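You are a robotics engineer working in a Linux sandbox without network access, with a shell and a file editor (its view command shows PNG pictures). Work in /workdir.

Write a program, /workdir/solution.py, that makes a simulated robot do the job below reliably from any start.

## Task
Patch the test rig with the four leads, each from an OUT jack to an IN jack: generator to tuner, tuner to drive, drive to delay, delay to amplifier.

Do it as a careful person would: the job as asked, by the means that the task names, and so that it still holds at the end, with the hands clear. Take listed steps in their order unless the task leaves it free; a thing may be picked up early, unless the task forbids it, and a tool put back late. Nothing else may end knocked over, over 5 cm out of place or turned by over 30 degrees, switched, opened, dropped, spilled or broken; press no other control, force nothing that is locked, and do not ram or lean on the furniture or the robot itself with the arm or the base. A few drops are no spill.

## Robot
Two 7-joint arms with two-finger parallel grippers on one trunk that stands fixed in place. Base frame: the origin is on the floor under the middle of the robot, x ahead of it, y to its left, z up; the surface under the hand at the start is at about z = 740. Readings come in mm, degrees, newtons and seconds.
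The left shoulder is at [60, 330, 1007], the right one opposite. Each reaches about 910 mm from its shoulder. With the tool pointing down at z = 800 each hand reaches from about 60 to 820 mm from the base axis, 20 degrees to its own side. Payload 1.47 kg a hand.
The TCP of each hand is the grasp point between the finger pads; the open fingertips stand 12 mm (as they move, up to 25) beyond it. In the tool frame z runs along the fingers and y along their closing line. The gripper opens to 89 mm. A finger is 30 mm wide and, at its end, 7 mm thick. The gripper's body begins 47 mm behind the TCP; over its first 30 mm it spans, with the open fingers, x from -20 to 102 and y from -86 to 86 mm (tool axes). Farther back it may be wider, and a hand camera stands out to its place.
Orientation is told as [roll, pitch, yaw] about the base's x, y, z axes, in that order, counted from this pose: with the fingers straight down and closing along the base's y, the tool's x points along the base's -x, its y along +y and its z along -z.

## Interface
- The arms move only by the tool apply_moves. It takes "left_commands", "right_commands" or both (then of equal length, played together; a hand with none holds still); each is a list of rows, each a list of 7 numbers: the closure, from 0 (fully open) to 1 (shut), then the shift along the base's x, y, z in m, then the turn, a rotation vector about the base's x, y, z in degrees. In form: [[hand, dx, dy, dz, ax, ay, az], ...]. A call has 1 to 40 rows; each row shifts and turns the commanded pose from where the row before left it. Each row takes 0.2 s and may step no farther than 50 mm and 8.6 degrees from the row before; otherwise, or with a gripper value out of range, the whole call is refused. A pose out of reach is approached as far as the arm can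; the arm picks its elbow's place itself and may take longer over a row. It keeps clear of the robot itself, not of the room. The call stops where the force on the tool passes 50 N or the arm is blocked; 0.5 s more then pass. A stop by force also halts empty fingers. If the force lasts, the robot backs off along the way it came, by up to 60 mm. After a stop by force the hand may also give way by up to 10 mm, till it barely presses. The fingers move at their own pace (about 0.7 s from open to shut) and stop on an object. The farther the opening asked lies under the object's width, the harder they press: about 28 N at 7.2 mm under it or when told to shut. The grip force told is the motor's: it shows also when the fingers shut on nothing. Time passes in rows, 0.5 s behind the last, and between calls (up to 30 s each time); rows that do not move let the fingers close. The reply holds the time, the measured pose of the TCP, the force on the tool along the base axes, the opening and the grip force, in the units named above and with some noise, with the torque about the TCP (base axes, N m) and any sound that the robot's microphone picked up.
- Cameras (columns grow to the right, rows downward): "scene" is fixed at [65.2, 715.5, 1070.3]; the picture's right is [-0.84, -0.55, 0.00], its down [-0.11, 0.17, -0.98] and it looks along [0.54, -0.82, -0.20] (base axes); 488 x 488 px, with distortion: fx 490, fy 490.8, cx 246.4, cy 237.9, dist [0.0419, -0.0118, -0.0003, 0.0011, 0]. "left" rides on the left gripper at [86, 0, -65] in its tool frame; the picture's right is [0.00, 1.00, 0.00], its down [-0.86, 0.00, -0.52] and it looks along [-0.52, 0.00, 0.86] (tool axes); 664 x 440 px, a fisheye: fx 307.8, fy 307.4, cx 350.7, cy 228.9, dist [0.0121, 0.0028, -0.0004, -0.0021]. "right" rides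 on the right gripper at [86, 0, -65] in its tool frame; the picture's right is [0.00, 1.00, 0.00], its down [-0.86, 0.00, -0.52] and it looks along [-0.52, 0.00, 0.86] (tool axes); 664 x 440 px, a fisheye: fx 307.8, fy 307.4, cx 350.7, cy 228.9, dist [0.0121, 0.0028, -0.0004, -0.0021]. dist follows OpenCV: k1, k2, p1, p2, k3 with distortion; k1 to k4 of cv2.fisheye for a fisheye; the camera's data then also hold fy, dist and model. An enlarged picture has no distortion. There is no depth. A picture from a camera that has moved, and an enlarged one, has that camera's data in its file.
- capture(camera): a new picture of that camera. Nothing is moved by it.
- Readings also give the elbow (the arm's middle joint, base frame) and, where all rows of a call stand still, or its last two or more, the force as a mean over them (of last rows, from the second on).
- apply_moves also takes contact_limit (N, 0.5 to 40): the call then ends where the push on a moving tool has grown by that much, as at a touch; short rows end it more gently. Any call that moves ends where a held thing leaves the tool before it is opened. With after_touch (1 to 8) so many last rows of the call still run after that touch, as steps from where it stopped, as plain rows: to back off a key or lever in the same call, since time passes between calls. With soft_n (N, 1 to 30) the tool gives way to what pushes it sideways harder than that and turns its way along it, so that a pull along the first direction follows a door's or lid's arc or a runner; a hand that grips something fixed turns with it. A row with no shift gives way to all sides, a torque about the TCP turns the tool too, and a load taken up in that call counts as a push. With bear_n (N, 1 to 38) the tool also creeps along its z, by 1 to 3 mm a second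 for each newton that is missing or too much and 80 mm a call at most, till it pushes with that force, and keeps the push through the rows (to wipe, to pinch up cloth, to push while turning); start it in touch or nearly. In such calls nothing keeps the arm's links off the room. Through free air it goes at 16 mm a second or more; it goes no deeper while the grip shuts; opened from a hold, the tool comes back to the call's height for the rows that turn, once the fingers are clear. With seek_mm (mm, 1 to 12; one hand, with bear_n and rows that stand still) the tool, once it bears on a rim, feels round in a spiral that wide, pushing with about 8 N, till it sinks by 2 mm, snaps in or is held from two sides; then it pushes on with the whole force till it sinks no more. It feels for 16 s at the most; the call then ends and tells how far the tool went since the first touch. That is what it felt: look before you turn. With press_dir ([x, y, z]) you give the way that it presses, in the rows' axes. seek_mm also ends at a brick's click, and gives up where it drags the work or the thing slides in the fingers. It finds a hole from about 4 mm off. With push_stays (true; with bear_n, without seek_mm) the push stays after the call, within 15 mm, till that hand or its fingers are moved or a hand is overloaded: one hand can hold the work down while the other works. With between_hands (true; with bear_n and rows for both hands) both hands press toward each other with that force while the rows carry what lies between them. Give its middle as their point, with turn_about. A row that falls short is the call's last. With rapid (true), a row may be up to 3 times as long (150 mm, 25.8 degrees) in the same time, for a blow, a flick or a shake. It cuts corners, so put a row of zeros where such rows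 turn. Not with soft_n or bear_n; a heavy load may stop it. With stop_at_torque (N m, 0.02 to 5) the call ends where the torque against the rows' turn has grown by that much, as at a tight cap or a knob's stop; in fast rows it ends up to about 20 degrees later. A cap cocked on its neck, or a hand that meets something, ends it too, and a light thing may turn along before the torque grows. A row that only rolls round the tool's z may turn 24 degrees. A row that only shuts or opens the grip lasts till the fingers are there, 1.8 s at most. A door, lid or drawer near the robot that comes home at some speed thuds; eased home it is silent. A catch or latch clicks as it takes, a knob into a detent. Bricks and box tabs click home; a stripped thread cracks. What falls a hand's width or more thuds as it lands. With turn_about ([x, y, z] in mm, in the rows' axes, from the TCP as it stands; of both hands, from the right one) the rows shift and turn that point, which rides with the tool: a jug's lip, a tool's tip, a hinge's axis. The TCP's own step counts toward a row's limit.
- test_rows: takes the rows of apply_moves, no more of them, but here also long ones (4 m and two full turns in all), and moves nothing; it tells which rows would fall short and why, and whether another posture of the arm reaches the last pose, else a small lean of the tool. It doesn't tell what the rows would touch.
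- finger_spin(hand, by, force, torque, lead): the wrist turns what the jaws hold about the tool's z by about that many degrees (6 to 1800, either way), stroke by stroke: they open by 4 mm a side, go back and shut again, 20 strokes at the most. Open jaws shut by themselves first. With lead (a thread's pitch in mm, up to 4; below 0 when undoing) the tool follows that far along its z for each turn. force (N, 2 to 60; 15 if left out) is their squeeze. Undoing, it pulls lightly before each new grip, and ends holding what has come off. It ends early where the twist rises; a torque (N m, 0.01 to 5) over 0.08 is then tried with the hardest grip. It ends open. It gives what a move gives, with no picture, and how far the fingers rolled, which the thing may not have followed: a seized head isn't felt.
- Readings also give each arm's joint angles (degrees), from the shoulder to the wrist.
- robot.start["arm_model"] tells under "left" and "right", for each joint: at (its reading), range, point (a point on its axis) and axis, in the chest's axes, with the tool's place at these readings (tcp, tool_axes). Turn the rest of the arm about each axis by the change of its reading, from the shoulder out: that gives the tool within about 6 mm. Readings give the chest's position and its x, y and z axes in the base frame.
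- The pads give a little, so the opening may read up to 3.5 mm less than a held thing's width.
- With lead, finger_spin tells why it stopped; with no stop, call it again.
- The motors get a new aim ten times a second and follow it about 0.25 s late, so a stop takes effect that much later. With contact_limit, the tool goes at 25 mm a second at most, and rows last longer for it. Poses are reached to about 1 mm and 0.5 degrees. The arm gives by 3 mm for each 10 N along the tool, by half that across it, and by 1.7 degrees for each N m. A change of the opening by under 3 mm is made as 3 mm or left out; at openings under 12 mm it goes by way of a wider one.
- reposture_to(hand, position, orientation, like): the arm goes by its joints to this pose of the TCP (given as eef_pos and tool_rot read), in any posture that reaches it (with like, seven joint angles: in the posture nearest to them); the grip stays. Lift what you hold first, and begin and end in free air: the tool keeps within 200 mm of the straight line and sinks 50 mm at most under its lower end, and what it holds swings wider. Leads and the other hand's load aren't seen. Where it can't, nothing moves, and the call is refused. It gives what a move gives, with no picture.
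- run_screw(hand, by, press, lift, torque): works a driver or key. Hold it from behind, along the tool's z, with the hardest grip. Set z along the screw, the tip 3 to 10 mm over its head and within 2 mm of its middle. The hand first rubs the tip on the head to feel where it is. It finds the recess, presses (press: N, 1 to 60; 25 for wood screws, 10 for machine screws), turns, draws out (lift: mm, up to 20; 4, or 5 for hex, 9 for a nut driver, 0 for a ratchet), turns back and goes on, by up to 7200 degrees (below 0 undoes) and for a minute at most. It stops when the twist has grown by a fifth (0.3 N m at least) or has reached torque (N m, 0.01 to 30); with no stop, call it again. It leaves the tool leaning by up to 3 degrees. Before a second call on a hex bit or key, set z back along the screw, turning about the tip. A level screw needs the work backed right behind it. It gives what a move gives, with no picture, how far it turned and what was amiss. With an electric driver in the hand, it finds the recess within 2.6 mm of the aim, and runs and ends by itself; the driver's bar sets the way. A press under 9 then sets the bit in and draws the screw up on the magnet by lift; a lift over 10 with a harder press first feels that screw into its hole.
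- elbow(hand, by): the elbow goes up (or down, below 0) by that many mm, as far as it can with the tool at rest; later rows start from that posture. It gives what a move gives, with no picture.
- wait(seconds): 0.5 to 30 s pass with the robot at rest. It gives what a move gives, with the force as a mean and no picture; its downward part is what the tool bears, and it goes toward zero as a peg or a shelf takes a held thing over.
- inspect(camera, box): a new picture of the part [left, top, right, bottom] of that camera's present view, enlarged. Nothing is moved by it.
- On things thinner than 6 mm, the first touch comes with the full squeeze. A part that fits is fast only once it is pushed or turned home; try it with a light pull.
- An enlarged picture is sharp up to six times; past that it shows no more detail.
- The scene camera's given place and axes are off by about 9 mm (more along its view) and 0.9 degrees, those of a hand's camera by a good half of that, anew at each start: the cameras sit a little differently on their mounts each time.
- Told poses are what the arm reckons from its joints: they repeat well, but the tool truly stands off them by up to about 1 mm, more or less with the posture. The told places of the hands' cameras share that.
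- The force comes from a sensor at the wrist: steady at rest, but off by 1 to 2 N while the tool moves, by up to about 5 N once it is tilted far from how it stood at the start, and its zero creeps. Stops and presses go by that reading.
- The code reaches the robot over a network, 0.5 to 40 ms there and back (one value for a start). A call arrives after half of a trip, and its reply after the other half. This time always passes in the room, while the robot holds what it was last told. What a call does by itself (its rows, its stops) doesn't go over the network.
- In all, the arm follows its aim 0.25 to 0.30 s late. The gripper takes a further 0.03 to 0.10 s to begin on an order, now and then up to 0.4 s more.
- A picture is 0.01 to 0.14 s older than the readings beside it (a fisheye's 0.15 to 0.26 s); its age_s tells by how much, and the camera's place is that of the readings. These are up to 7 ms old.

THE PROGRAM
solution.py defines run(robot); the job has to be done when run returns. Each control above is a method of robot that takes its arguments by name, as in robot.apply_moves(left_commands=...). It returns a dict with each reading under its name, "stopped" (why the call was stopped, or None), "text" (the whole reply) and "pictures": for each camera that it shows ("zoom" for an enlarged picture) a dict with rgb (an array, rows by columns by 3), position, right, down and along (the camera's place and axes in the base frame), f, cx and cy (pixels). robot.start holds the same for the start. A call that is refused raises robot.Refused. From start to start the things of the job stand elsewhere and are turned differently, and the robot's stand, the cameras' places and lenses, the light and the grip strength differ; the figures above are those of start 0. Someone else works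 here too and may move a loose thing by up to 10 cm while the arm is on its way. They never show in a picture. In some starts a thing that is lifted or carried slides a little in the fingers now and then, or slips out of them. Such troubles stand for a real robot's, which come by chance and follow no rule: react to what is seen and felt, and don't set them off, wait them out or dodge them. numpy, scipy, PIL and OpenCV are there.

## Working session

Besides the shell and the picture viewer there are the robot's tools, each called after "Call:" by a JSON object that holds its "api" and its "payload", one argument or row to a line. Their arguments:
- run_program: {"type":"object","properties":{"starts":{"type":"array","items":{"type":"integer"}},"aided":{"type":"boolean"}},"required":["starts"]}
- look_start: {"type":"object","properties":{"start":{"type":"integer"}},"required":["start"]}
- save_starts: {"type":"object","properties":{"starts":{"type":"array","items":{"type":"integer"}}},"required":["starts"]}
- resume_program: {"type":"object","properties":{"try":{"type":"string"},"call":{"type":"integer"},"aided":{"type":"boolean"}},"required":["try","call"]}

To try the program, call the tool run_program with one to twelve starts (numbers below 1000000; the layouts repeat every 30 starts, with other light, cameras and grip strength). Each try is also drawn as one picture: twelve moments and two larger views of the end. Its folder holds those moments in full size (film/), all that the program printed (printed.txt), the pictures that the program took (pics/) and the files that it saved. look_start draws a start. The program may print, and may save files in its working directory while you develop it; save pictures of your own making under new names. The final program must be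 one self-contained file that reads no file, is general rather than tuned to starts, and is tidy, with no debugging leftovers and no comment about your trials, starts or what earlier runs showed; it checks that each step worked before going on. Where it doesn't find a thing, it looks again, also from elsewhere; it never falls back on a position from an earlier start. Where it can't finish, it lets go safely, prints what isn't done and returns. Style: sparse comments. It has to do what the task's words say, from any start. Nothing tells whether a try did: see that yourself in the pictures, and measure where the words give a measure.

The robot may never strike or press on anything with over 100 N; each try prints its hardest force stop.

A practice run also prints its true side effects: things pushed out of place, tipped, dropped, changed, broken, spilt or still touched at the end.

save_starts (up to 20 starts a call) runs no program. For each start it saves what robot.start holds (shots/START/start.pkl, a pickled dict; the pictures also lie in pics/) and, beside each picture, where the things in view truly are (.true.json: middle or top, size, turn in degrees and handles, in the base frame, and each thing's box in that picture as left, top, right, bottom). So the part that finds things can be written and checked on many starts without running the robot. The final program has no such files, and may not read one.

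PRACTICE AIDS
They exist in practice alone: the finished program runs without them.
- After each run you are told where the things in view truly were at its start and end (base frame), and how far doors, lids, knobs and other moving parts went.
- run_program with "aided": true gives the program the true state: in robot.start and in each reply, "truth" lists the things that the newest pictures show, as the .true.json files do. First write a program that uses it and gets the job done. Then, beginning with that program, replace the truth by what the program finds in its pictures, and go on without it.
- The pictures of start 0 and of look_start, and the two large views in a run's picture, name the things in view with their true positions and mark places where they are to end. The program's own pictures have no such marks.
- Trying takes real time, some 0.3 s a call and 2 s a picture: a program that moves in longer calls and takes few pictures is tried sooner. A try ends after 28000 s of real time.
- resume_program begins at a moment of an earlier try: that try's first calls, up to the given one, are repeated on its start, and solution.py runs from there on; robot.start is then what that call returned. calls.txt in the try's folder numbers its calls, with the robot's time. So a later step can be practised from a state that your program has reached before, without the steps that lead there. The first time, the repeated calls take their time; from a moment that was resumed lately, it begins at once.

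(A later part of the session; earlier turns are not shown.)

```bash
cd /workdir; ls -R runs/004_start0 | head -60; cat runs/004_start0/calls.txt; cut -c1-500 runs/004_start0/printed.txt
```

```text
runs/004_start0:
calls.txt
film
film.png
log.pkl
pics
printed.txt
solution.py

runs/004_start0/film:
00_0s.png
01_0s.png
02_0s.png
03_6s.png
04_6s.png
05_6s.png
06_6s.png
07_6s.png
08_6s.png
09_6s.png
10_6s.png
11_6s.png

runs/004_start0/pics:
000_left.json
000_left.png
000_right.json
000_right.png
000_scene.json
000_scene.png
002_right.json
002_right.png
003_zoom.json
003_zoom.png
005_right.json
005_right.png
006_zoom.json
006_zoom.png
007_zoom.json
007_zoom.png
010_left.json
010_left.png
011_zoom.json
011_zoom.png
012_zoom.json
012_zoom.png
1 1.8 s apply_moves
2 1.8 s capture
3 1.8 s inspect
4 3.0 s apply_moves
5 3.0 s capture
6 3.0 s inspect
7 3.1 s inspect
8 5.7 s apply_moves
9 5.7 s capture
10 5.7 s inspect
11 5.8 s inspect
12 5.8 s test_rows
13 5.8 s test_rows
14 5.8 s test_rows
15 5.8 s test_rows
16 5.8 s test_rows
17 5.8 s test_rows
18 5.9 s test_rows
19 5.9 s test_rows
dict_keys(['stopped', 'text', 'time', 'left_eef_pos', 'left_tool_rot', 'left_force', 'left_wrist_torque', 'left_grip_width', 'left_gripper_force', 'left_joint angles', 'left_elbow', 'right_eef_pos', 'right_tool_rot', 'right_force', 'right_wrist_torque', 'right_grip_width', 'right_gripper_force', 'right_joint angles', 'right_elbow', 'chest position', 'chest axes', 'truth', 'pictures', 'arm_model'])
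[{'name': 'red patch lead', 'centre': [519.0, 227.0, 743.0], 'corners': [[459.0, 226.0, 742.0], [575.0, 157.0, 747.0], [608.0, 219.0, 747.0], [489.0, 280.0, 742.0]], 'top_z': 747.0}, {'name': 'red plug', 'centre': [640.0, 202.0, 747.0], 'size': [14.0, 14.0, 76.0], 'yaw': -118.0, 'tilt': 90, 'foot_top_z': [740.0, 754.0]}, {'name': 'red plug', 'centre': [607.0, 140.0, 747.0], 'size': [14.0, 14.0, 76.0], 'yaw': -118.0, 'tilt': 90, 'foot_top_z': [740.0, 754.0]}, {'name': 'yellow patch lead', 'centre
right [560, -150, 900] [560.1, -152.2, 900.6] [0.1, -24.9, -0.1] None []
time: 1.8
left_eef_pos: [354.5, 166.2, 1098.1]
left_tool_rot: [0.0, 0.0, 0.0]
left_force: [0.2, -0.1, -0.2]
left_wrist_torque: [0.02, 0.03, 0.0]
left_grip_width: 88.9
left_gripper_force: 0.2
left_joint angles: [61.3, -30.2, -23.4, 120.8, -11.6, 87.4, -138.7]
left_elbow: [26.9, 433.0, 1284.0]
right_eef_pos: [560.1, -152.2, 900.6]
right_tool_rot: [0.1, -24.9, -0.1]
right_force: [-0.6, 0.9, -0.1]
right_wrist_torque: [-0.14, -0.11, -0.07]
right_grip_width: 88.9
right_gripper_force: 0.1
right_joint angles: [85.6, 9.9, -64.5, 132.9, -1.8, 19.8, -155.1]
right_elbow: [112.9, -260.9, 1292.1]
right joints allow a turn about the tool's z of: [360.0, -30.0]
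chest position: [0.0, -0.0, 1006.9]
chest axes: [[1.0, 0.0, 0.0], [0.0, 1.0, 0.0], [0.0, 0.0, 1.0]]
3.15 times; it has an f, cx and cy of its own {'position': array([ 455.3, -149.5,  923.3]), 'right': array([-0.0019,  1.    ,  0.0028]), 'down': array([ 0.5573, -0.0014,  0.8303]), 'along': array([ 0.8303,  0.0032, -0.5573]), 'f': 969.5, 'cx': 334.2, 'cy': 311.0, 'age_s': 0.237} (664, 664, 3)
right [620, -150, 830] [620.4, -147.7, 829.7] [0.0, -25.1, 0.0] None []
6.47 times; it has an f, cx and cy of its own {'position': array([ 515.6, -147.7,  852. ]), 'right': array([-0.    ,  1.    ,  0.0017]), 'down': array([ 0.5558, -0.0014,  0.8313]), 'along': array([ 0.8313,  0.001 , -0.5558]), 'f': 1992.3, 'cx': 336.3, 'cy': 190.3, 'age_s': 0.235} (664, 664, 3)
left [620, 130, 830] [620.8, 130.8, 829.9] [-0.1, -25.0, 0.2] None []
1.81 times; it has an f, cx and cy of its own {'position': array([515.5, 130. , 852.1]), 'right': array([-2.3e-03,  1.0e+00, -1.0e-04]), 'down': array([0.5578, 0.0013, 0.83  ]), 'along': array([ 0.83  ,  0.0019, -0.5578]), 'f': 558.1, 'cx': 333.7, 'cy': 243.2, 'age_s': 0.236} (664, 664, 3)
left [700, -100, 810] 0 {'stopped': None, 'text': 'left hand would fall short: row 6, 7 (row 6: the arm is stretched; short by 7.0 mm and 1.0 degrees; no clear posture reaches the last pose from here; it does with the tool turned by [-21.0, -21.0, 0.0] degrees about the base axes)', 'left hand would fall short': 'row 6, 7 (row 6: the arm is stretched; short by 7.0 mm and 1.0 degrees; no clear posture reaches the last pose from here; it does with the tool turned by [-21.0, -21.0, 0.0] degrees abo
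left [700, -100, 810] -20 {'stopped': None, 'text': 'every row is in reach', 'every row is in reach': '', 'truth': [{'name': 'red patch lead', 'centre': [519.0, 227.0, 743.0], 'corners': [[459.0, 226.0, 742.0], [575.0, 157.0, 747.0], [608.0, 219.0, 747.0], [489.0, 280.0, 742.0]], 'top_z': 747.0}, {'name': 'red plug', 'centre': [640.0, 202.0, 747.0], 'size': [14.0, 14.0, 76.0], 'yaw': -118.0, 'tilt': 90, 'foot_top_z': [740.0, 754.0]}, {'name': 'red plug', 'centre': [607.0, 140.0, 747.0], 'size': 
left [700, 200, 810] 0 {'stopped': None, 'text': 'every row is in reach', 'every row is in reach': '', 'truth': [{'name': 'red patch lead', 'centre': [519.0, 227.0, 743.0], 'corners': [[459.0, 226.0, 742.0], [575.0, 157.0, 747.0], [608.0, 219.0, 747.0], [489.0, 280.0, 742.0]], 'top_z': 747.0}, {'name': 'red plug', 'centre': [640.0, 202.0, 747.0], 'size': [14.0, 14.0, 76.0], 'yaw': -118.0, 'tilt': 90, 'foot_top_z': [740.0, 754.0]}, {'name': 'red plug', 'centre': [607.0, 140.0, 747.0], 'size': [14
left [700, 200, 810] -20 {'stopped': None, 'text': 'every row is in reach', 'every row is in reach': '', 'truth': [{'name': 'red patch lead', 'centre': [519.0, 227.0, 743.0], 'corners': [[459.0, 226.0, 742.0], [575.0, 157.0, 747.0], [608.0, 219.0, 747.0], [489.0, 280.0, 742.0]], 'top_z': 747.0}, {'name': 'red plug', 'centre': [640.0, 202.0, 747.0], 'size': [14.0, 14.0, 76.0], 'yaw': -118.0, 'tilt': 90, 'foot_top_z': [740.0, 754.0]}, {'name': 'red plug', 'centre': [607.0, 140.0, 747.0], 'size': [
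right [700, 100, 810] 0 {'stopped': None, 'text': 'right hand would fall short: row 6, 7 (row 6: the arm is stretched; short by 7.0 mm and 1.0 degrees; no clear posture reaches the last pose from here; it does with the tool turned by [21.0, -21.0, 0.0] degrees about the base axes)', 'right hand would fall short': 'row 6, 7 (row 6: the arm is stretched; short by 7.0 mm and 1.0 degrees; no clear posture reaches the last pose from here; it does with the tool turned by [21.0, -21.0, 0.0] degrees abo
right [700, 100, 810] -20 {'stopped': None, 'text': 'right hand would fall short: row 7 (row 7: the arm would meet the other arm; short by 12.0 mm and 0.0 degrees; no clear posture reaches the last pose from here; it does with the tool turned by [14.0, 0.0, 5.0] degrees about the base axes)', 'right hand would fall short': 'row 7 (row 7: the arm would meet the other arm; short by 12.0 mm and 0.0 degrees; no clear posture reaches the last pose from here; it does with the tool turned by [14.0, 0.0
right [700, -350, 810] 0 {'stopped': None, 'text': 'every row is in reach', 'every row is in reach': '', 'truth': [{'name': 'red patch lead', 'centre': [519.0, 227.0, 743.0], 'corners': [[459.0, 226.0, 742.0], [575.0, 157.0, 747.0], [608.0, 219.0, 747.0], [489.0, 280.0, 742.0]], 'top_z': 747.0}, {'name': 'red plug', 'centre': [640.0, 202.0, 747.0], 'size': [14.0, 14.0, 76.0], 'yaw': -118.0, 'tilt': 90, 'foot_top_z': [740.0, 754.0]}, {'name': 'red plug', 'centre': [607.0, 140.0, 747.0], 'size': [
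right [700, -350, 810] -20 {'stopped': None, 'text': 'every row is in reach', 'every row is in reach': '', 'truth': [{'name': 'red patch lead', 'centre': [519.0, 227.0, 743.0], 'corners': [[459.0, 226.0, 742.0], [575.0, 157.0, 747.0], [608.0, 219.0, 747.0], [489.0, 280.0, 742.0]], 'top_z': 747.0}, {'name': 'red plug', 'centre': [640.0, 202.0, 747.0], 'size': [14.0, 14.0, 76.0], 'yaw': -118.0, 'tilt': 90, 'foot_top_z': [740.0, 754.0]}, {'name': 'red plug', 'centre': [607.0, 140.0, 747.0], 'size':
```

```bash
cd /workdir; cat > dev/mk.py <<'E'
import sys, cv2, numpy as np
# usage: mk.py out cols height files...
out,cols,h=sys.argv[1],int(sys.argv[2]),int(sys.argv[3])
ims=[]
for f in sys.argv[4:]:
    im=cv2.imread(f); s=h/im.shape[0]; im=cv2.resize(im,None,fx=s,fy=s,interpolation=cv2.INTER_AREA if s<1 else cv2.INTER_CUBIC)[:h]
    if im.shape[0]<h: im=np.pad(im,((0,h-im.shape[0]),(0,0),(0,0)))
    cv2.putText(im,f.split('/')[-1][:-4],(3,14),0,0.5,(0,255,255),1); ims.append(im)
rows=[np.hstack(ims[i:i+cols]) for i in range(0,len(ims),cols)]
W=max(r.shape[1] for r in rows)
cv2.imwrite(out,np.vstack([np.pad(r,((0,0),(0,W-r.shape[1]),(0,0))) for r in rows]))
E
cd runs/004_start0/pics; python3 /workdir/dev/mk.py /workdir/dev/v.png 3 520 002_right.png 003_zoom.png 006_zoom.png 005_right.png 007_zoom.png 012_zoom.png 010_left.png 011_zoom.png
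```

```text
(no output)
```

View /workdir/dev/v.png

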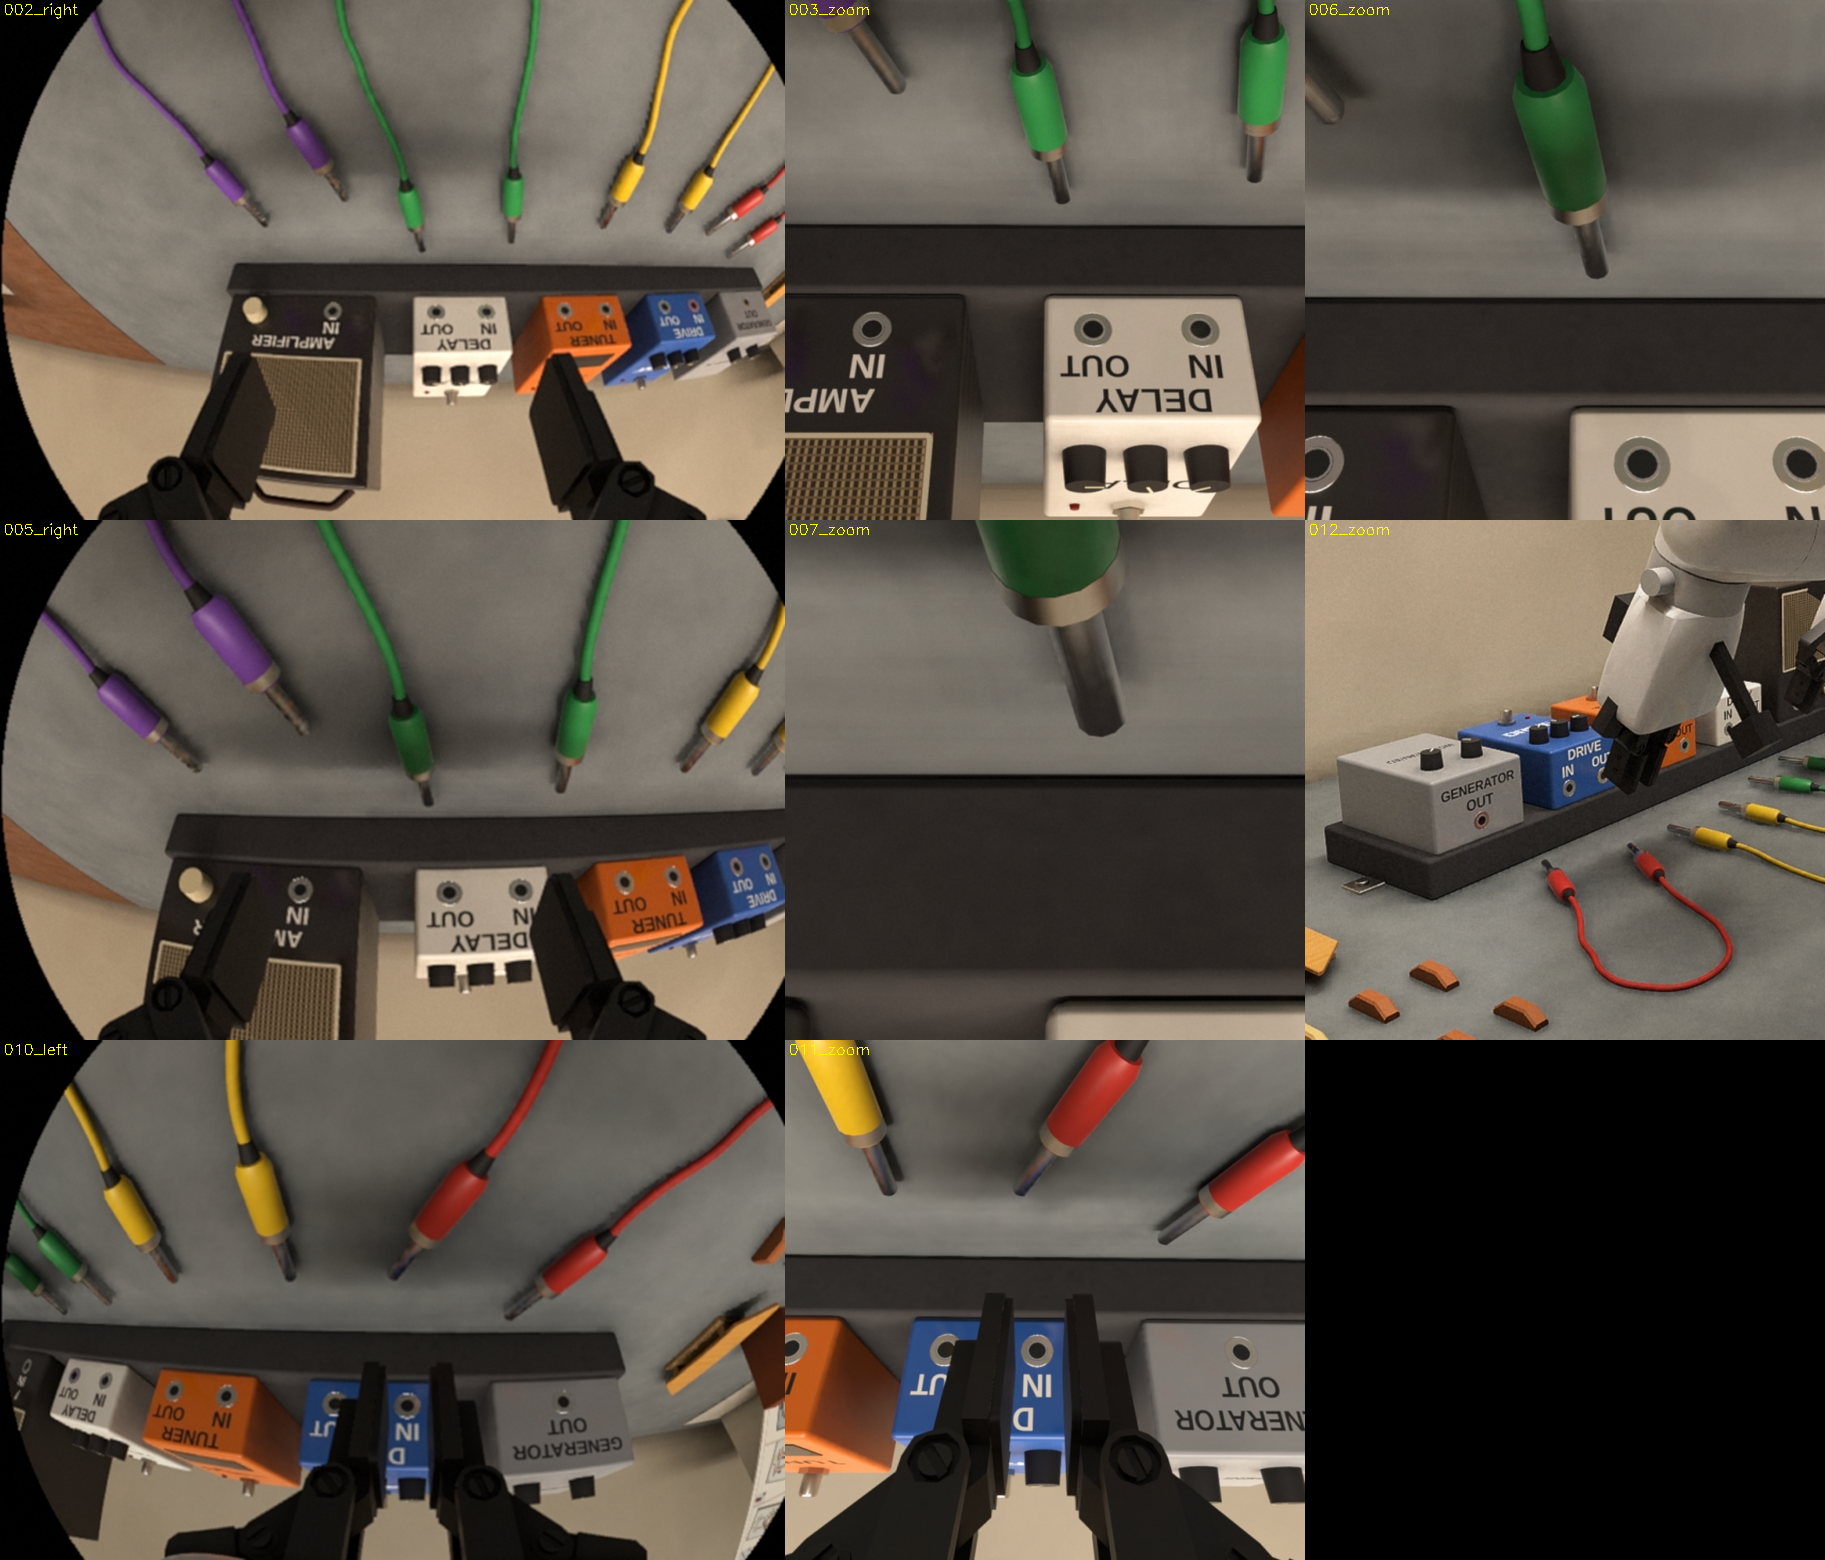

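```bash
cd /workdir; cat > dev/base.py <<'E'
import numpy as np, pickle
from scipy.spatial.transform import Rotation as Rot
R0=np.diag([-1.,1,-1])
np.set_printoptions(precision=2,suppress=True)
def rot(pitch=0,yaw=0,roll=0):
    return Rot.from_euler('xyz',[roll,pitch,yaw],degrees=True).as_matrix()@R0
def project(c,P):
    d=np.asarray(P,float)-c['position']
    x,y,z=d@c['right'],d@c['down'],d@c['along']
    if c.get('model')=='fisheye':
        r=np.hypot(x,y)+1e-9; t=np.arctan2(r,z); k=c['dist']
        s=t*(1+k[0]*t**2+k[1]*t**4+k[2]*t**6+k[3]*t**8)/r
    else: s=1/z
    return np.stack([c['f']*x*s+c['cx'],c.get('fy',c['f'])*y*s+c['cy']],-1)
class A:
    def __init__(s,robot):
        s.r=robot; s.last=robot.start; s.log=[]; s.cmd={h:s.pose(h) for h in ('left','right')}; s.g={h:1-s.last[h+'_grip_width']/89 if s.last[h+'_gripper_force']<5 else 1. for h in ('left','right')}
    def pose(s,h):
        return np.array(s.last[h+'_eef_pos'],float), Rot.from_euler('xyz',s.last[h+'_tool_rot'],degrees=True).as_matrix()@R0
    def go(s,h,p,R=None,g=None,step=40,still=2,quiet=False,**k):
        p0,Ra=s.cmd[h]
        if R is None: R=Ra
        if p is None: p=p0
        if g is None: g=s.g[h]
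        g=min(1,max(0,g)); s.g[h]=g
        d=np.array(p)-p0; rv=Rot.from_matrix(R@Ra.T).as_rotvec(degrees=True)
        n=int(max(1,np.ceil(np.linalg.norm(d)/step),np.ceil(np.linalg.norm(rv)/7)))
        rows=[[g,*(d/n/1000),*(rv/n)]]*n+[[g,0,0,0,0,0,0]]*still
        s.last=s.r.apply_moves(**{h+'_commands':[list(map(float,r)) for r in rows]},**k)
        s.cmd[h]=(np.array(p,float),R)
        if s.last['stopped'] or 'bear_n' in k: s.cmd[h]=(s.pose(h)[0],R)
        if not quiet: s.show(h,p)
    def show(s,h,p=None):
        L=s.last
        print(h,np.array(p),L[h+'_eef_pos'],L[h+'_tool_rot'],'F',L[h+'_force'],'T',L[h+'_wrist_torque'],'w',L[h+'_grip_width'],L[h+'_gripper_force'],L['stopped'],[l for l in L['text'].split('\n') if not l.startswith(('left_','right_','time','chest'))])
    def cam(s,h):
        p,R=s.pose(h); c=dict(s.r.start['pictures'][h]) if h in s.r.start['pictures'] else dict(f=307.8,fy=307.4,cx=350.7,cy=228.9,dist=[0.0121,0.0028,-0.0004,-0.0021],model='fisheye')
        c.update(position=p+R@[86,0,-65],right=R@[0,1,0],down=R@[-.8557,0,-.5175],along=R@[-.5175,0,.8557]); return c
    def keep(s,h,r,tag):
        pic=list(r['pictures'].values())[0]
        s.log.append(dict(hand=h,tag=tag,pic=pic,pose=s.pose(h) if h!='scene' else None,truth=r.get('truth'),read={k:v for k,v in s.last.items() if k not in('pictures','truth','arm_model')})); return pic
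    def cap(s,h,tag=''):
        return s.keep(h,s.r.capture(camera=h),tag)
    def zoom(s,h,P,half,tag=''):
        u,v=project(s.cam(h),P); u=np.clip(u,half,663-half); v=np.clip(v,half,439-half)
        return s.keep(h,s.r.inspect(camera=h,box=[int(u-half),int(v-half),int(u+half),int(v+half)]),tag)
    def save(s): pickle.dump(s.log,open('log.pkl','wb'))
def plugs(r,col=None):
    return [t for t in r['truth'] if t['name'].endswith('plug') and (col is None or t['name'].startswith(col))]
E
cat dev/base.py > solution.py; cat >> solution.py <<'E'
def run(robot):
    a=A(robot)
    for h,sg in (('right',-1),('left',1)):
        home=a.cmd[h]
        J=np.array([720,sg*100,785.])
        for yaw,pit,dist,h_ in ((0,-15,170,850),(0,-35,200,870),(30,-15,170,850),(-30,-15,170,850),(0,5,130,860),(0,-35,130,830)):
            d=np.array([np.cos(np.radians(yaw)),np.sin(np.radians(yaw)),0])
            p=J-d*(dist-50); p[2]=h_
            a.go(h,p,rot(pit,yaw),g=0)
            a.cap(h,'jack'); a.zoom(h,J,90,'jack')
        a.zoom(h,[720,sg*85,780],25,'close')
        a.go(h,[430,sg*250,1000],rot())
    # plug from above and from the side
    t=plugs(robot.start,'yellow')[1]; c=np.array(t['centre'])
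    a.go('right',c+[40,0,50],rot(20)); a.zoom('right',c,85,'plug')
    a.go('right',c+[0,0,50],rot(0)); a.zoom('right',c,60,'plug')
    a.go('right',c+[0,40,50],rot(-10,80)); a.zoom('right',c,110,'plug')
    # the right gripper seen by the left camera
    a.go('right',[500,-100,850],rot(0),g=0.85)
    a.go('left',[500,120,950],rot(0))
    a.go('left',[500,120,950],rot(-50,-90))
    a.cap('left','grip'); a.zoom('left',[500,-100,900],130,'grip'); a.zoom('left',[500,-100,850],45,'grip')
    a.save()
E
```

```text
(no output)
```

Call:
{"api": "run_program", "payload": {
  "starts": [0],
  "aided": true
}}

```text
start 0: the program ran to its end; ended at 50 s after 52 calls; force stops 0; side effects: none; picture: runs/005_start0/film.png
truly, at the start (base frame, mm): red patch lead middle [519.0, 227.0, 743.0]; red plug middle [640.0, 202.0, 747.0], turned -118.0 degrees; red plug middle [607.0, 140.0, 747.0], turned -118.0 degrees; yellow patch lead middle [485.0, 40.0, 743.0]; yellow plug middle [604.0, 74.0, 747.0], turned -90.0 degrees; yellow plug middle [604.0, 4.0, 747.0], turned -90.0 degrees; green patch lead middle [515.0, -131.0, 743.0]; green plug middle [625.0, -75.0, 747.0], turned -80.0 degrees; green plug middle [637.0, -144.0, 747.0], turned -79.0 degrees; purple patch lead middle [484.0, -276.0, 743.0]; purple plug middle [583.0, -203.0, 747.0], turned -70.0 degrees; purple plug middle [608.0, -268.0, 747.0], turned -70.0 degrees; cedar brace middle [520.0, 341.0, 745.0], turned 0.0 degrees; cedar brace middle [520.0, 383.0, 745.0], turned 0.0 degrees
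truly, at the end (base frame, mm): red patch lead middle [519.0, 227.0, 743.0]; red plug middle [640.0, 202.0, 747.0], turned -118.0 degrees; red plug middle [607.0, 140.0, 747.0], turned -118.0 degrees; yellow patch lead middle [485.0, 40.0, 743.0]; yellow plug middle [604.0, 74.0, 747.0], turned -90.0 degrees; yellow plug middle [604.0, 4.0, 747.0], turned -90.0 degrees; green patch lead middle [515.0, -131.0, 743.0]; green plug middle [625.0, -75.0, 747.0], turned -80.0 degrees; green plug middle [637.0, -144.0, 747.0], turned -79.0 degrees; purple patch lead middle [484.0, -276.0, 743.0]; purple plug middle [583.0, -203.0, 747.0], turned -70.0 degrees; purple plug middle [608.0, -268.0, 747.0], turned -70.0 degrees; cedar brace middle [600.0, 383.0, 745.0], turned 0.0 degrees; finger brace middle [520.0, 425.0, 746.0], turned 0.0 degrees; finger brace middle [600.0, 425.0, 746.0], turned 0.0 degrees; bridge plate middle [720.0, 375.0, 755.0], turned -90.0 degrees
16.08  40.   850.  ] [616.5, 39.9, 849.2] [-0.1, -15.1, 29.9] F [0.2, -0.3, 0.1] T [0.03, 0.04, 0.01] w 88.9 0.0 None ["left joints allow a turn about the tool's z of: [70.0, -330.0]"]
left [616.08 160.   850.  ] [616.1, 159.7, 850.2] [-0.2, -15.1, -30.1] F [0.0, -0.3, -0.3] T [0.03, 0.0, 0.0] w 88.9 0.0 None ["left joints allow a turn about the tool's z of: [20.0, -360.0]"]
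left [640. 100. 860.] [640.4, 99.2, 860.0] [0.2, 4.9, 0.0] F [0.1, -0.2, -0.3] T [0.04, 0.02, 0.0] w 88.9 0.0 None ["left joints allow a turn about the tool's z of: [30.0, -350.0]"]
left [640. 100. 830.] [640.9, 99.6, 830.2] [0.2, -35.2, -0.1] F [-0.1, -0.4, 0.1] T [0.04, 0.03, 0.03] w 88.9 0.2 None ["left joints allow a turn about the tool's z of: [80.0, -360.0]"]
left [ 430  250 1000] [431.2, 250.1, 999.5] [0.0, -0.1, -0.2] F [0.3, 0.1, -0.2] T [-0.01, 0.04, 0.01] w 88.9 0.1 None ["left joints allow a turn about the tool's z of: [0.0, -360.0]"]
right [644.   4. 797.] [627.9, -15.3, 811.5] [0.2, 18.5, -0.2] F [-0.5, 0.5, 0.3] T [-0.07, -0.07, 0.02] w 88.9 0.0 None ['right hand out of reach, approached as far as the arm can: row 10 (row 10: the arm is stretched; short by 29.0 mm and 2.0 degrees)', "right joints allow a turn about the tool's z of: [330.0, -20.0]"]
right [604.   4. 797.] [587.9, -15.8, 811.9] [-0.1, -1.5, 0.1] F [-0.3, 0.8, 0.4] T [-0.11, -0.05, 0.0] w 88.9 0.0 None ["right joints allow a turn about the tool's z of: [350.0, -50.0]"]
right [604.  44. 797.] [589.0, 15.2, 812.5] [1.3, -9.8, 64.0] F [-0.4, 0.8, 0.2] T [-0.11, -0.05, -0.01] w 88.9 0.1 None ['right hand out of reach, approached as far as the arm can: row 11 (row 11: joint 7 at its end (1 is at the shoulder); short by 3.0 mm and 6.0 degrees)', "right joints allow a turn about the tool's z of: [350.0, 0.0]"]
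right [ 500 -100  850] [483.9, -127.8, 864.2] [-1.6, 0.2, -15.7] F [-0.8, 0.7, -0.1] T [-0.11, -0.12, 0.0] w 13.7 0.0 None ["right joints allow a turn about the tool's z of: [300.0, -80.0]"]
left [500 120 950] [500.7, 119.3, 949.7] [0.0, -0.1, -0.2] F [0.4, -0.3, -0.2] T [0.04, 0.06, 0.0] w 88.9 0.0 None ["left joints allow a turn about the tool's z of: [20.0, -330.0]"]
left [500 120 950] [499.8, 118.3, 951.0] [-10.6, -36.2, -58.7] F [-0.2, -0.6, -0.1] T [0.05, -0.05, 0.02] w 88.9 0.1 None ['left hand out of reach, approached as far as the arm can: row 12 (row 12: joint 2, 7 at its end (1 is at the shoulder); short by 1.0 mm and 7.0 degrees)', "left joints allow a turn about the tool's z of: [0.0, -350.0]"]
```

```bash
cd /workdir; cut -c1-260 runs/005_start0/printed.txt | head -9; cd runs/005_start0/pics; ls *.png | tr '\n' ' '; Z=($(ls *zoom.png)); python3 /workdir/dev/mk.py /workdir/dev/v.png 5 380 ${Z[@]}
```

```text
right [ 600. -100.  850.] [600.1, -100.2, 849.4] [0.0, -14.9, -0.2] F [-0.1, 0.7, 0.5] T [-0.1, 0.0, -0.02] w 88.9 0.2 None ["right joints allow a turn about the tool's z of: [360.0, -60.0]"]
right [ 570. -100.  870.] [569.7, -100.4, 870.0] [0.0, -34.9, -0.2] F [-0.4, 0.7, 0.6] T [-0.08, 0.0, -0.05] w 88.9 0.1 None ["right joints allow a turn about the tool's z of: [360.0, -70.0]"]
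right [ 616.08 -160.    850.  ] [616.3, -160.1, 850.6] [0.1, -15.1, 30.0] F [-0.2, 0.6, 0.0] T [-0.09, -0.02, -0.02] w 88.9 0.0 None ["right joints allow a turn about the tool's z of: [360.0, -20.0]"]
right [616.08 -40.   850.  ] [616.1, -40.5, 850.3] [-0.1, -15.2, -29.9] F [-0.5, 0.6, 0.2] T [-0.08, -0.07, -0.01] w 88.9 0.0 None ["right joints allow a turn about the tool's z of: [320.0, -90.0]"]
right [ 640. -100.  860.] [639.5, -100.5, 861.3] [0.1, 5.1, -0.1] F [-0.1, 0.9, -0.1] T [-0.13, -0.01, 0.0] w 88.9 0.0 None ["right joints allow a turn about the tool's z of: [350.0, -40.0]"]
right [ 640. -100.  830.] [640.3, -100.4, 830.9] [-0.1, -34.9, 0.3] F [-0.3, 0.6, 0.3] T [-0.07, -0.02, -0.04] w 88.9 0.1 None ["right joints allow a turn about the tool's z of: [360.0, -80.0]"]
right [ 430 -250 1000] [430.3, -251.0, 1000.0] [0.1, -0.1, 0.2] F [-0.2, 0.6, -0.1] T [-0.09, -0.03, 0.0] w 88.9 0.2 None ["right joints allow a turn about the tool's z of: [360.0, 0.0]"]
left [600. 100. 850.] [600.3, 99.7, 849.0] [-0.1, -15.1, -0.2] F [0.2, 0.3, -0.1] T [-0.04, 0.03, -0.01] w 88.9 0.1 None ["left joints allow a turn about the tool's z of: [60.0, -360.0]"]
left [570. 100. 870.] [570.6, 99.8, 870.3] [0.2, -35.1, 0.0] F [0.4, -0.5, -0.3] T [0.05, 0.06, 0.04] w 88.9 0.1 None ["left joints allow a turn about the tool's z of: [70.0, -360.0]"]
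000_left.png 000_right.png 000_scene.png 002_right.png 003_zoom.png 005_right.png 006_zoom.png 009_right.png 010_zoom.png 012_right.png 013_zoom.png 016_right.png 017_zoom.png 019_right.png 020_zoom.png 021_zoom.png 025_left.png 026_zoom.png 028_left.png 029_zoom.png 031_left.png 032_zoom.png 035_left.png 036_zoom.png 038_left.png 039_zoom.png 041_left.png 042_zoom.png 043_zoom.png 047_zoom.png 049_zoom.png 052_zoom.png 057_left.png 058_zoom.png 059_zoom.png 
```

View /workdir/dev/v.png

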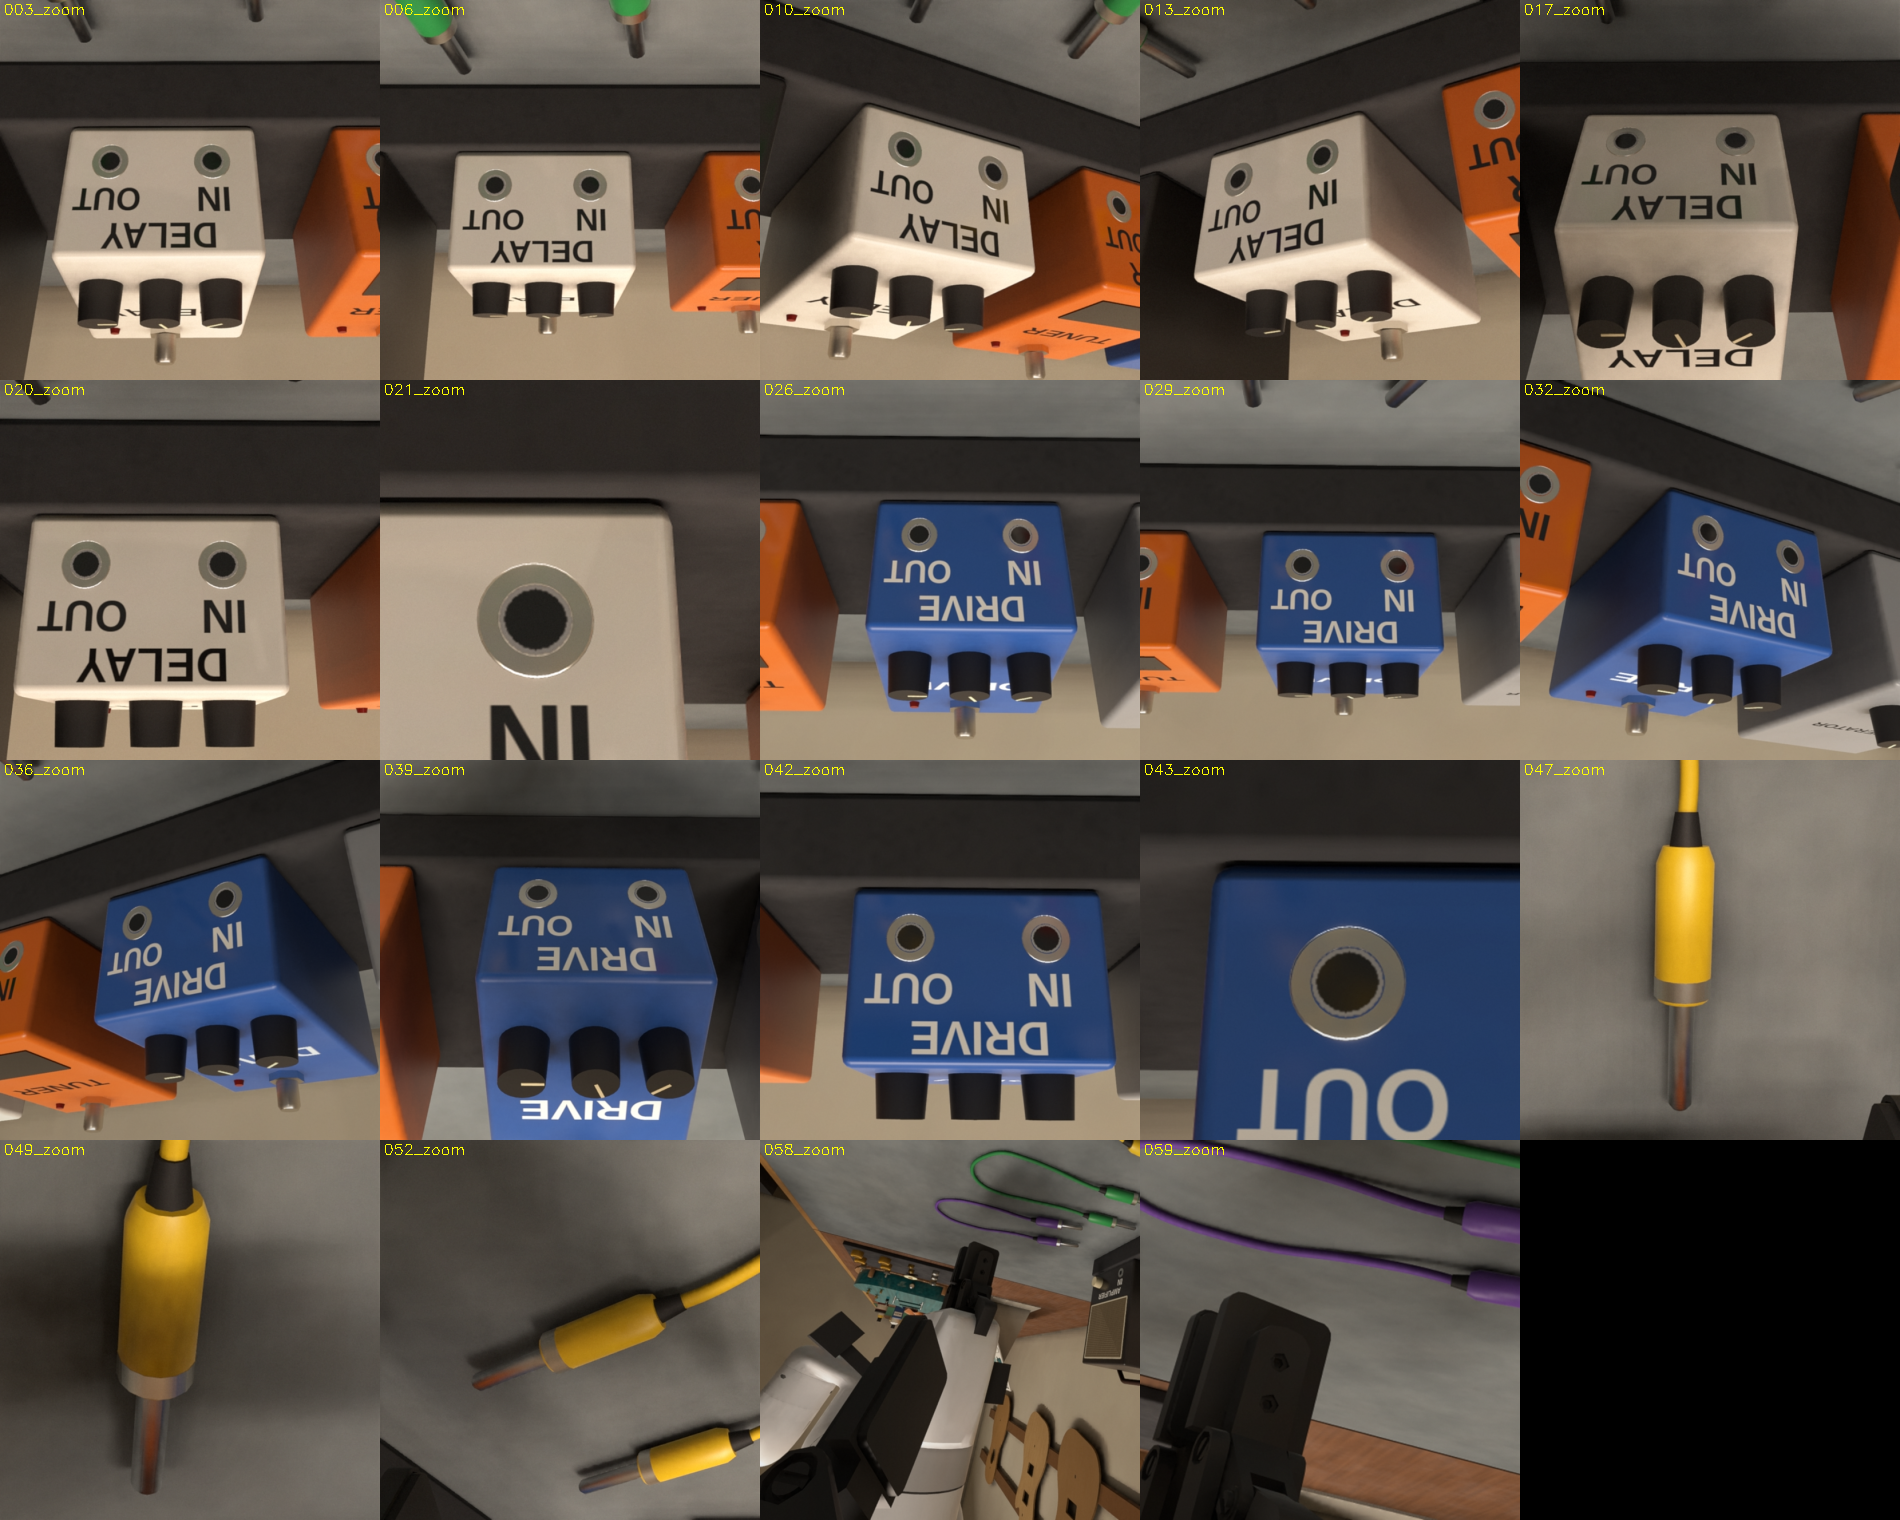

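```bash
cd /workdir; cat > dev/geo.py <<'E'
import numpy as np, cv2, pickle, sys
from scipy.optimize import least_squares
from scipy.spatial.transform import Rotation as Rot
from scipy import ndimage as ndi
sys.path.insert(0,'/workdir/dev')
from base import project, rot, R0
def ray(c,uv):
    uv=np.asarray(uv,float)
    x=(uv[...,0]-c['cx'])/c['f']; y=(uv[...,1]-c['cy'])/c.get('fy',c['f'])
    if c.get('model')=='fisheye':
        rd=np.hypot(x,y)+1e-12; t=rd.copy(); k=c['dist']
        for _ in range(8): t=rd/(1+k[0]*t**2+k[1]*t**4+k[2]*t**6+k[3]*t**8)
        x,y,z=x/rd*np.sin(t),y/rd*np.sin(t),np.cos(t)
    else: z=np.ones_like(x)
    d=x[...,None]*c['right']+y[...,None]*c['down']+z[...,None]*c['along']
    return d/np.linalg.norm(d,axis=-1,keepdims=True)
def hit(c,uv,P0,n):
    d=ray(c,uv); t=((np.asarray(P0)-c['position'])@n)/(d@n); return c['position']+d*t[...,None]
def sample(img,uv):
    uv=uv.astype(np.float32); return cv2.remap(img,uv[...,0],uv[...,1],cv2.INTER_LINEAR,borderMode=cv2.BORDER_REPLICATE)
def fixed(c,m):
    A=np.stack([c['right'],c['down'],c['along']],1); B=A@Rot.from_rotvec(np.radians(m[3:6])).as_matrix()
    return dict(c,position=c['position']+A@m[:3],right=B[:,0],down=B[:,1],along=B[:,2])
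def fit_hole(c,P,n=np.array([1.,0,0]),r0=3.5):
    g=c['rgb'].astype(np.float32).mean(2); e2=np.array([0,0,1.]); e1=np.cross(e2,n)
    a=np.linspace(0,2*np.pi,72,endpoint=False); D=np.cos(a)[:,None]*e1+np.sin(a)[:,None]*e2
    for it in range(3):
        rr=np.arange(r0*.5,r0*1.45,.04)
        prof=sample(g,project(c,P+D[:,None]*rr[None,:,None]))
        gr=ndi.gaussian_filter1d(np.log(prof+15),3,axis=1,order=1); r=rr[gr.argmax(1)]
        f=least_squares(lambda x:x[0]*np.cos(a)+x[1]*np.sin(a)+x[2]-r,[0,0,r0],loss='cauchy',f_scale=.1)
        P=P+f.x[0]*e1+f.x[1]*e2; r0=f.x[2]
    return P,r0,np.median(np.abs(f.fun))
def find_holes(c,x=720):
    g=c['rgb'].astype(np.float32).mean(2)
    ys=np.arange(-400,400,.5); zs=np.arange(760,815,.5)
    P=np.stack([np.full((len(zs),len(ys)),x),*np.meshgrid(ys,zs)],-1)
    uv=project(c,P); ok=(uv[...,0]>0)&(uv[...,0]<g.shape[1])&(uv[...,1]>0)&(uv[...,1]<g.shape[0])
    im=np.log(sample(g,uv)+15)
    k=np.hypot(*np.mgrid[-14:15,-14:15])*.5; ang=np.arctan2(*np.mgrid[-14:15,-14:15])
    inner=cv2.dilate(im,(k<2).astype(np.uint8))
    secs=[((k>4.2)&(k<5.6)&(np.cos(ang-t)>.92)).astype(np.float32) for t in np.arange(8)*np.pi/4]
    ring=np.min([cv2.filter2D(im,-1,s/s.sum()) for s in secs],0)
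    sc=(ring-inner)*ndi.binary_erosion(ok,iterations=14); sc=cv2.GaussianBlur(sc,(0,0),1)
    pk=np.argwhere((sc==ndi.maximum_filter(sc,21))&(sc>.15))
    return [(P[i,j],sc[i,j]) for i,j in pk]
E
cat > dev/t1.py <<'E'
from geo import *
L=pickle.load(open('/workdir/runs/005_start0/log.pkl','rb'))
obs=[]
for e in L:
    if e['tag']!='jack' or e['pic'].get('model')=='fisheye': continue
    c=e['pic']
    for P,s in find_holes(c):
        Q,r,q=fit_hole(c,P)
        print(e['hand'],Q,round(s,2),round(r,2),round(q,3))
        if q<.08 and s>.3: obs.append((e['hand'],c,Q,r,project(c,Q)))
for h in ('right','left'):
    O=[o for o in obs if o[0]==h]
    ids=[];cs=[]
    for o in O:
        for i,cc in enumerate(cs):
            if abs(cc[1]-o[2][1])<14: ids.append(i);break
        else: ids.append(len(cs)); cs.append(o[2])
    def res(x):
        J=x[6:].reshape(-1,3); r=[]
        for o,i in zip(O,ids):
            c=fixed(o[1],x[:6]); r+=list((project(c,J[i])-o[4])*np.linalg.norm(J[i]-c['position'])/c['f'])
        return np.r_[r,x[:3]/4*.3,x[3:6]/.5*.3]
    f=least_squares(res,np.r_[np.zeros(6),np.ravel(cs)])
    print(h,f.x[:6],f.x[6:].reshape(-1,3),f.fun, np.sqrt(np.diag(np.linalg.inv(f.jac.T@f.jac)))*.3)
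    J=f.x[6:].reshape(-1,3)
    print([round(fit_hole(fixed(o[1],f.x[:6]),J[i])[1],2) for o,i in zip(O,ids)])
E
cd dev; python3 t1.py
```

```text
right [720.   -89.86 782.26] 0.83 3.86 0.03
right [ 720.   -133.16  782.3 ] 0.81 3.85 0.038
right [ 720.   -133.32  785.35] 0.81 3.81 0.031
right [720.   -90.39 785.39] 0.8 3.81 0.026
right [ 720.   -121.41  782.45] 0.84 3.83 0.034
right [720.   -78.33 782.49] 0.83 3.81 0.024
right [720.    -5.48 782.56] 0.77 3.75 0.048
right [ 720.   -147.58  778.48] 0.77 3.97 0.027
right [ 720.   -102.66  778.43] 0.72 3.98 0.027
right [720.   -26.63 778.36] 0.7 4.0 0.04
right [ 720.   -133.39  773.25] 0.51 4.0 0.04
right [720.   -88.78 773.15] 0.58 4.01 0.04
right [ 720.   -133.37  786.81] 0.72 4.0 0.039
right [720.   -89.27 786.82] 0.72 3.98 0.03
left [720.   85.8 778.9] 0.77 3.87 0.024
left [720.   129.23 779.41] 0.48 3.9 0.031
left [720.    87.39 783.81] 0.8 3.81 0.021
left [720.   130.19 784.35] 0.64 3.82 0.03
left [720.    24.36 777.39] 0.7 3.94 0.031
left [720.    98.57 778.56] 0.57 3.89 0.027
left [720.   141.89 779.21] 0.8 3.84 0.039
left [720.    -4.8  775.12] 0.58 3.92 0.044
left [720.    71.71 775.82] 0.7 3.95 0.049
left [720.   116.47 776.24] 0.75 3.96 0.024
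left [720.    86.69 768.73] 0.52 4.04 0.058
left [720.   131.59 769.38] 0.58 4.02 0.048
left [720.    87.04 783.86] 0.64 4.01 0.037
left [720.   131.13 784.4 ] 0.74 3.98 0.036
right [ 4.83 -3.34 -0.87  0.07  0.52  0.32] [[  700.53   -83.86   788.34]
 [  700.23  -123.94   788.22]
 [ 2898.99  2385.6   -471.17]
 [ 1281.44  -599.17   445.25]
 [-5991.07  1222.21  4705.1 ]] [ 0.29 -0.04  0.2   0.01  0.01  0.02  0.1  -0.05 -0.05 -0.01 -0.14 -0.05
  0.   -0.   -0.   -0.   -0.13  0.26  0.   -0.   -0.19 -0.07 -0.23 -0.03
  0.03  0.02  0.17 -0.08  0.36 -0.25 -0.07  0.04  0.31  0.19] [       1.07        1.53        0.92        0.18        0.18        0.23
        0.39        0.73        1.39        0.51        0.7         1.36
 14717430.25 14022350.93  7566603.83 60392997.06 49418760.49 35616002.61
 25571235.13  4730617.66 14966525.11]
[np.float64(3.57), np.float64(3.56), np.float64(3.55), np.float64(3.56), np.float64(3.56), np.float64(3.55), np.float64(4.26), np.float64(3.89), np.float64(3.56), np.float64(1.21), np.float64(3.6), np.float64(3.62), np.float64(3.62), np.float64(3.62)]
left [ 1.26 -2.16 -5.22  0.65  0.31 -0.88] [[  699.35    90.73   786.08]
 [  698.94   131.26   786.16]
 [ 8671.59  1545.9  -3993.86]
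 [ 4989.51 -4722.36 -1841.03]
 [ 5624.39 -3410.74 -2230.32]] [ 0.53  0.14  0.47  0.13 -0.26 -0.21 -0.18 -0.15  0.    0.    0.02  0.02
  0.13  0.11  0.   -0.   -0.    0.    0.27 -0.07 -0.4  -0.03 -0.68 -0.17
  0.1   0.06 -0.01  0.13  0.09 -0.16 -0.39  0.39  0.18 -0.53] [       1.07        1.49        0.95        0.18        0.18        0.23
        0.53        0.7         1.34        0.4         0.78        1.33
 40279847.35  7733087.7  24222605.14 22920398.69 25346035.7  14034703.72
 20440314.5  14530421.07 12518222.22]
[np.float64(3.64), np.float64(3.67), np.float64(3.61), np.float64(3.62), np.float64(0.89), np.float64(3.63), np.float64(3.6), np.float64(4.44), np.float64(3.57), np.float64(3.61), np.float64(3.68), np.float64(3.68), np.float64(3.7), np.float64(3.69)]
```

```bash
cd /workdir; cat dev/base.py > solution.py; cat >> solution.py <<'E'
def tr(a,col):
    r=a.r.capture(camera='scene')
    print('   truth',[(t['centre'],t['yaw']+90,t['tilt']) for t in plugs(r,col)])
    return r
def run(robot):
    a=A(robot); h='right'
    for pit in (0,-10):
      for w in (60,40,25,14):
        a.go(h,[520,-400,785],rot(pit),g=1-w/89,still=4,quiet=True)
        a.go(h,[520,-400,745],step=2,still=0,contact_limit=3)
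        a.last=robot.wait(seconds=.5); a.show(h)
    a.go(h,[520,-400,820],quiet=True)
    t=plugs(robot.start,'green')[1]; c=np.array(t['centre']); yaw=t['yaw']+90
    d=np.array([np.cos(np.radians(yaw)),np.sin(np.radians(yaw)),0])
    R=rot(-10,yaw); G=c-12*d
    a.go(h,G-R[:,2]*16+[0,0,40],R,g=1-30/89)
    a.cap(h,'pre')
    a.go(h,G-R[:,2]*20.5,step=10)
    a.zoom(h,G,90,'down')
    a.go(h,None,g=1,still=5)
    a.zoom(h,G,90,'shut')
    a.go(h,a.cmd[h][0]+[-10,0,40],step=10)
    a.zoom(h,G+[0,0,40],90,'lift'); tr(a,'green')
    a.save()
E
```

```text
(no output)
```

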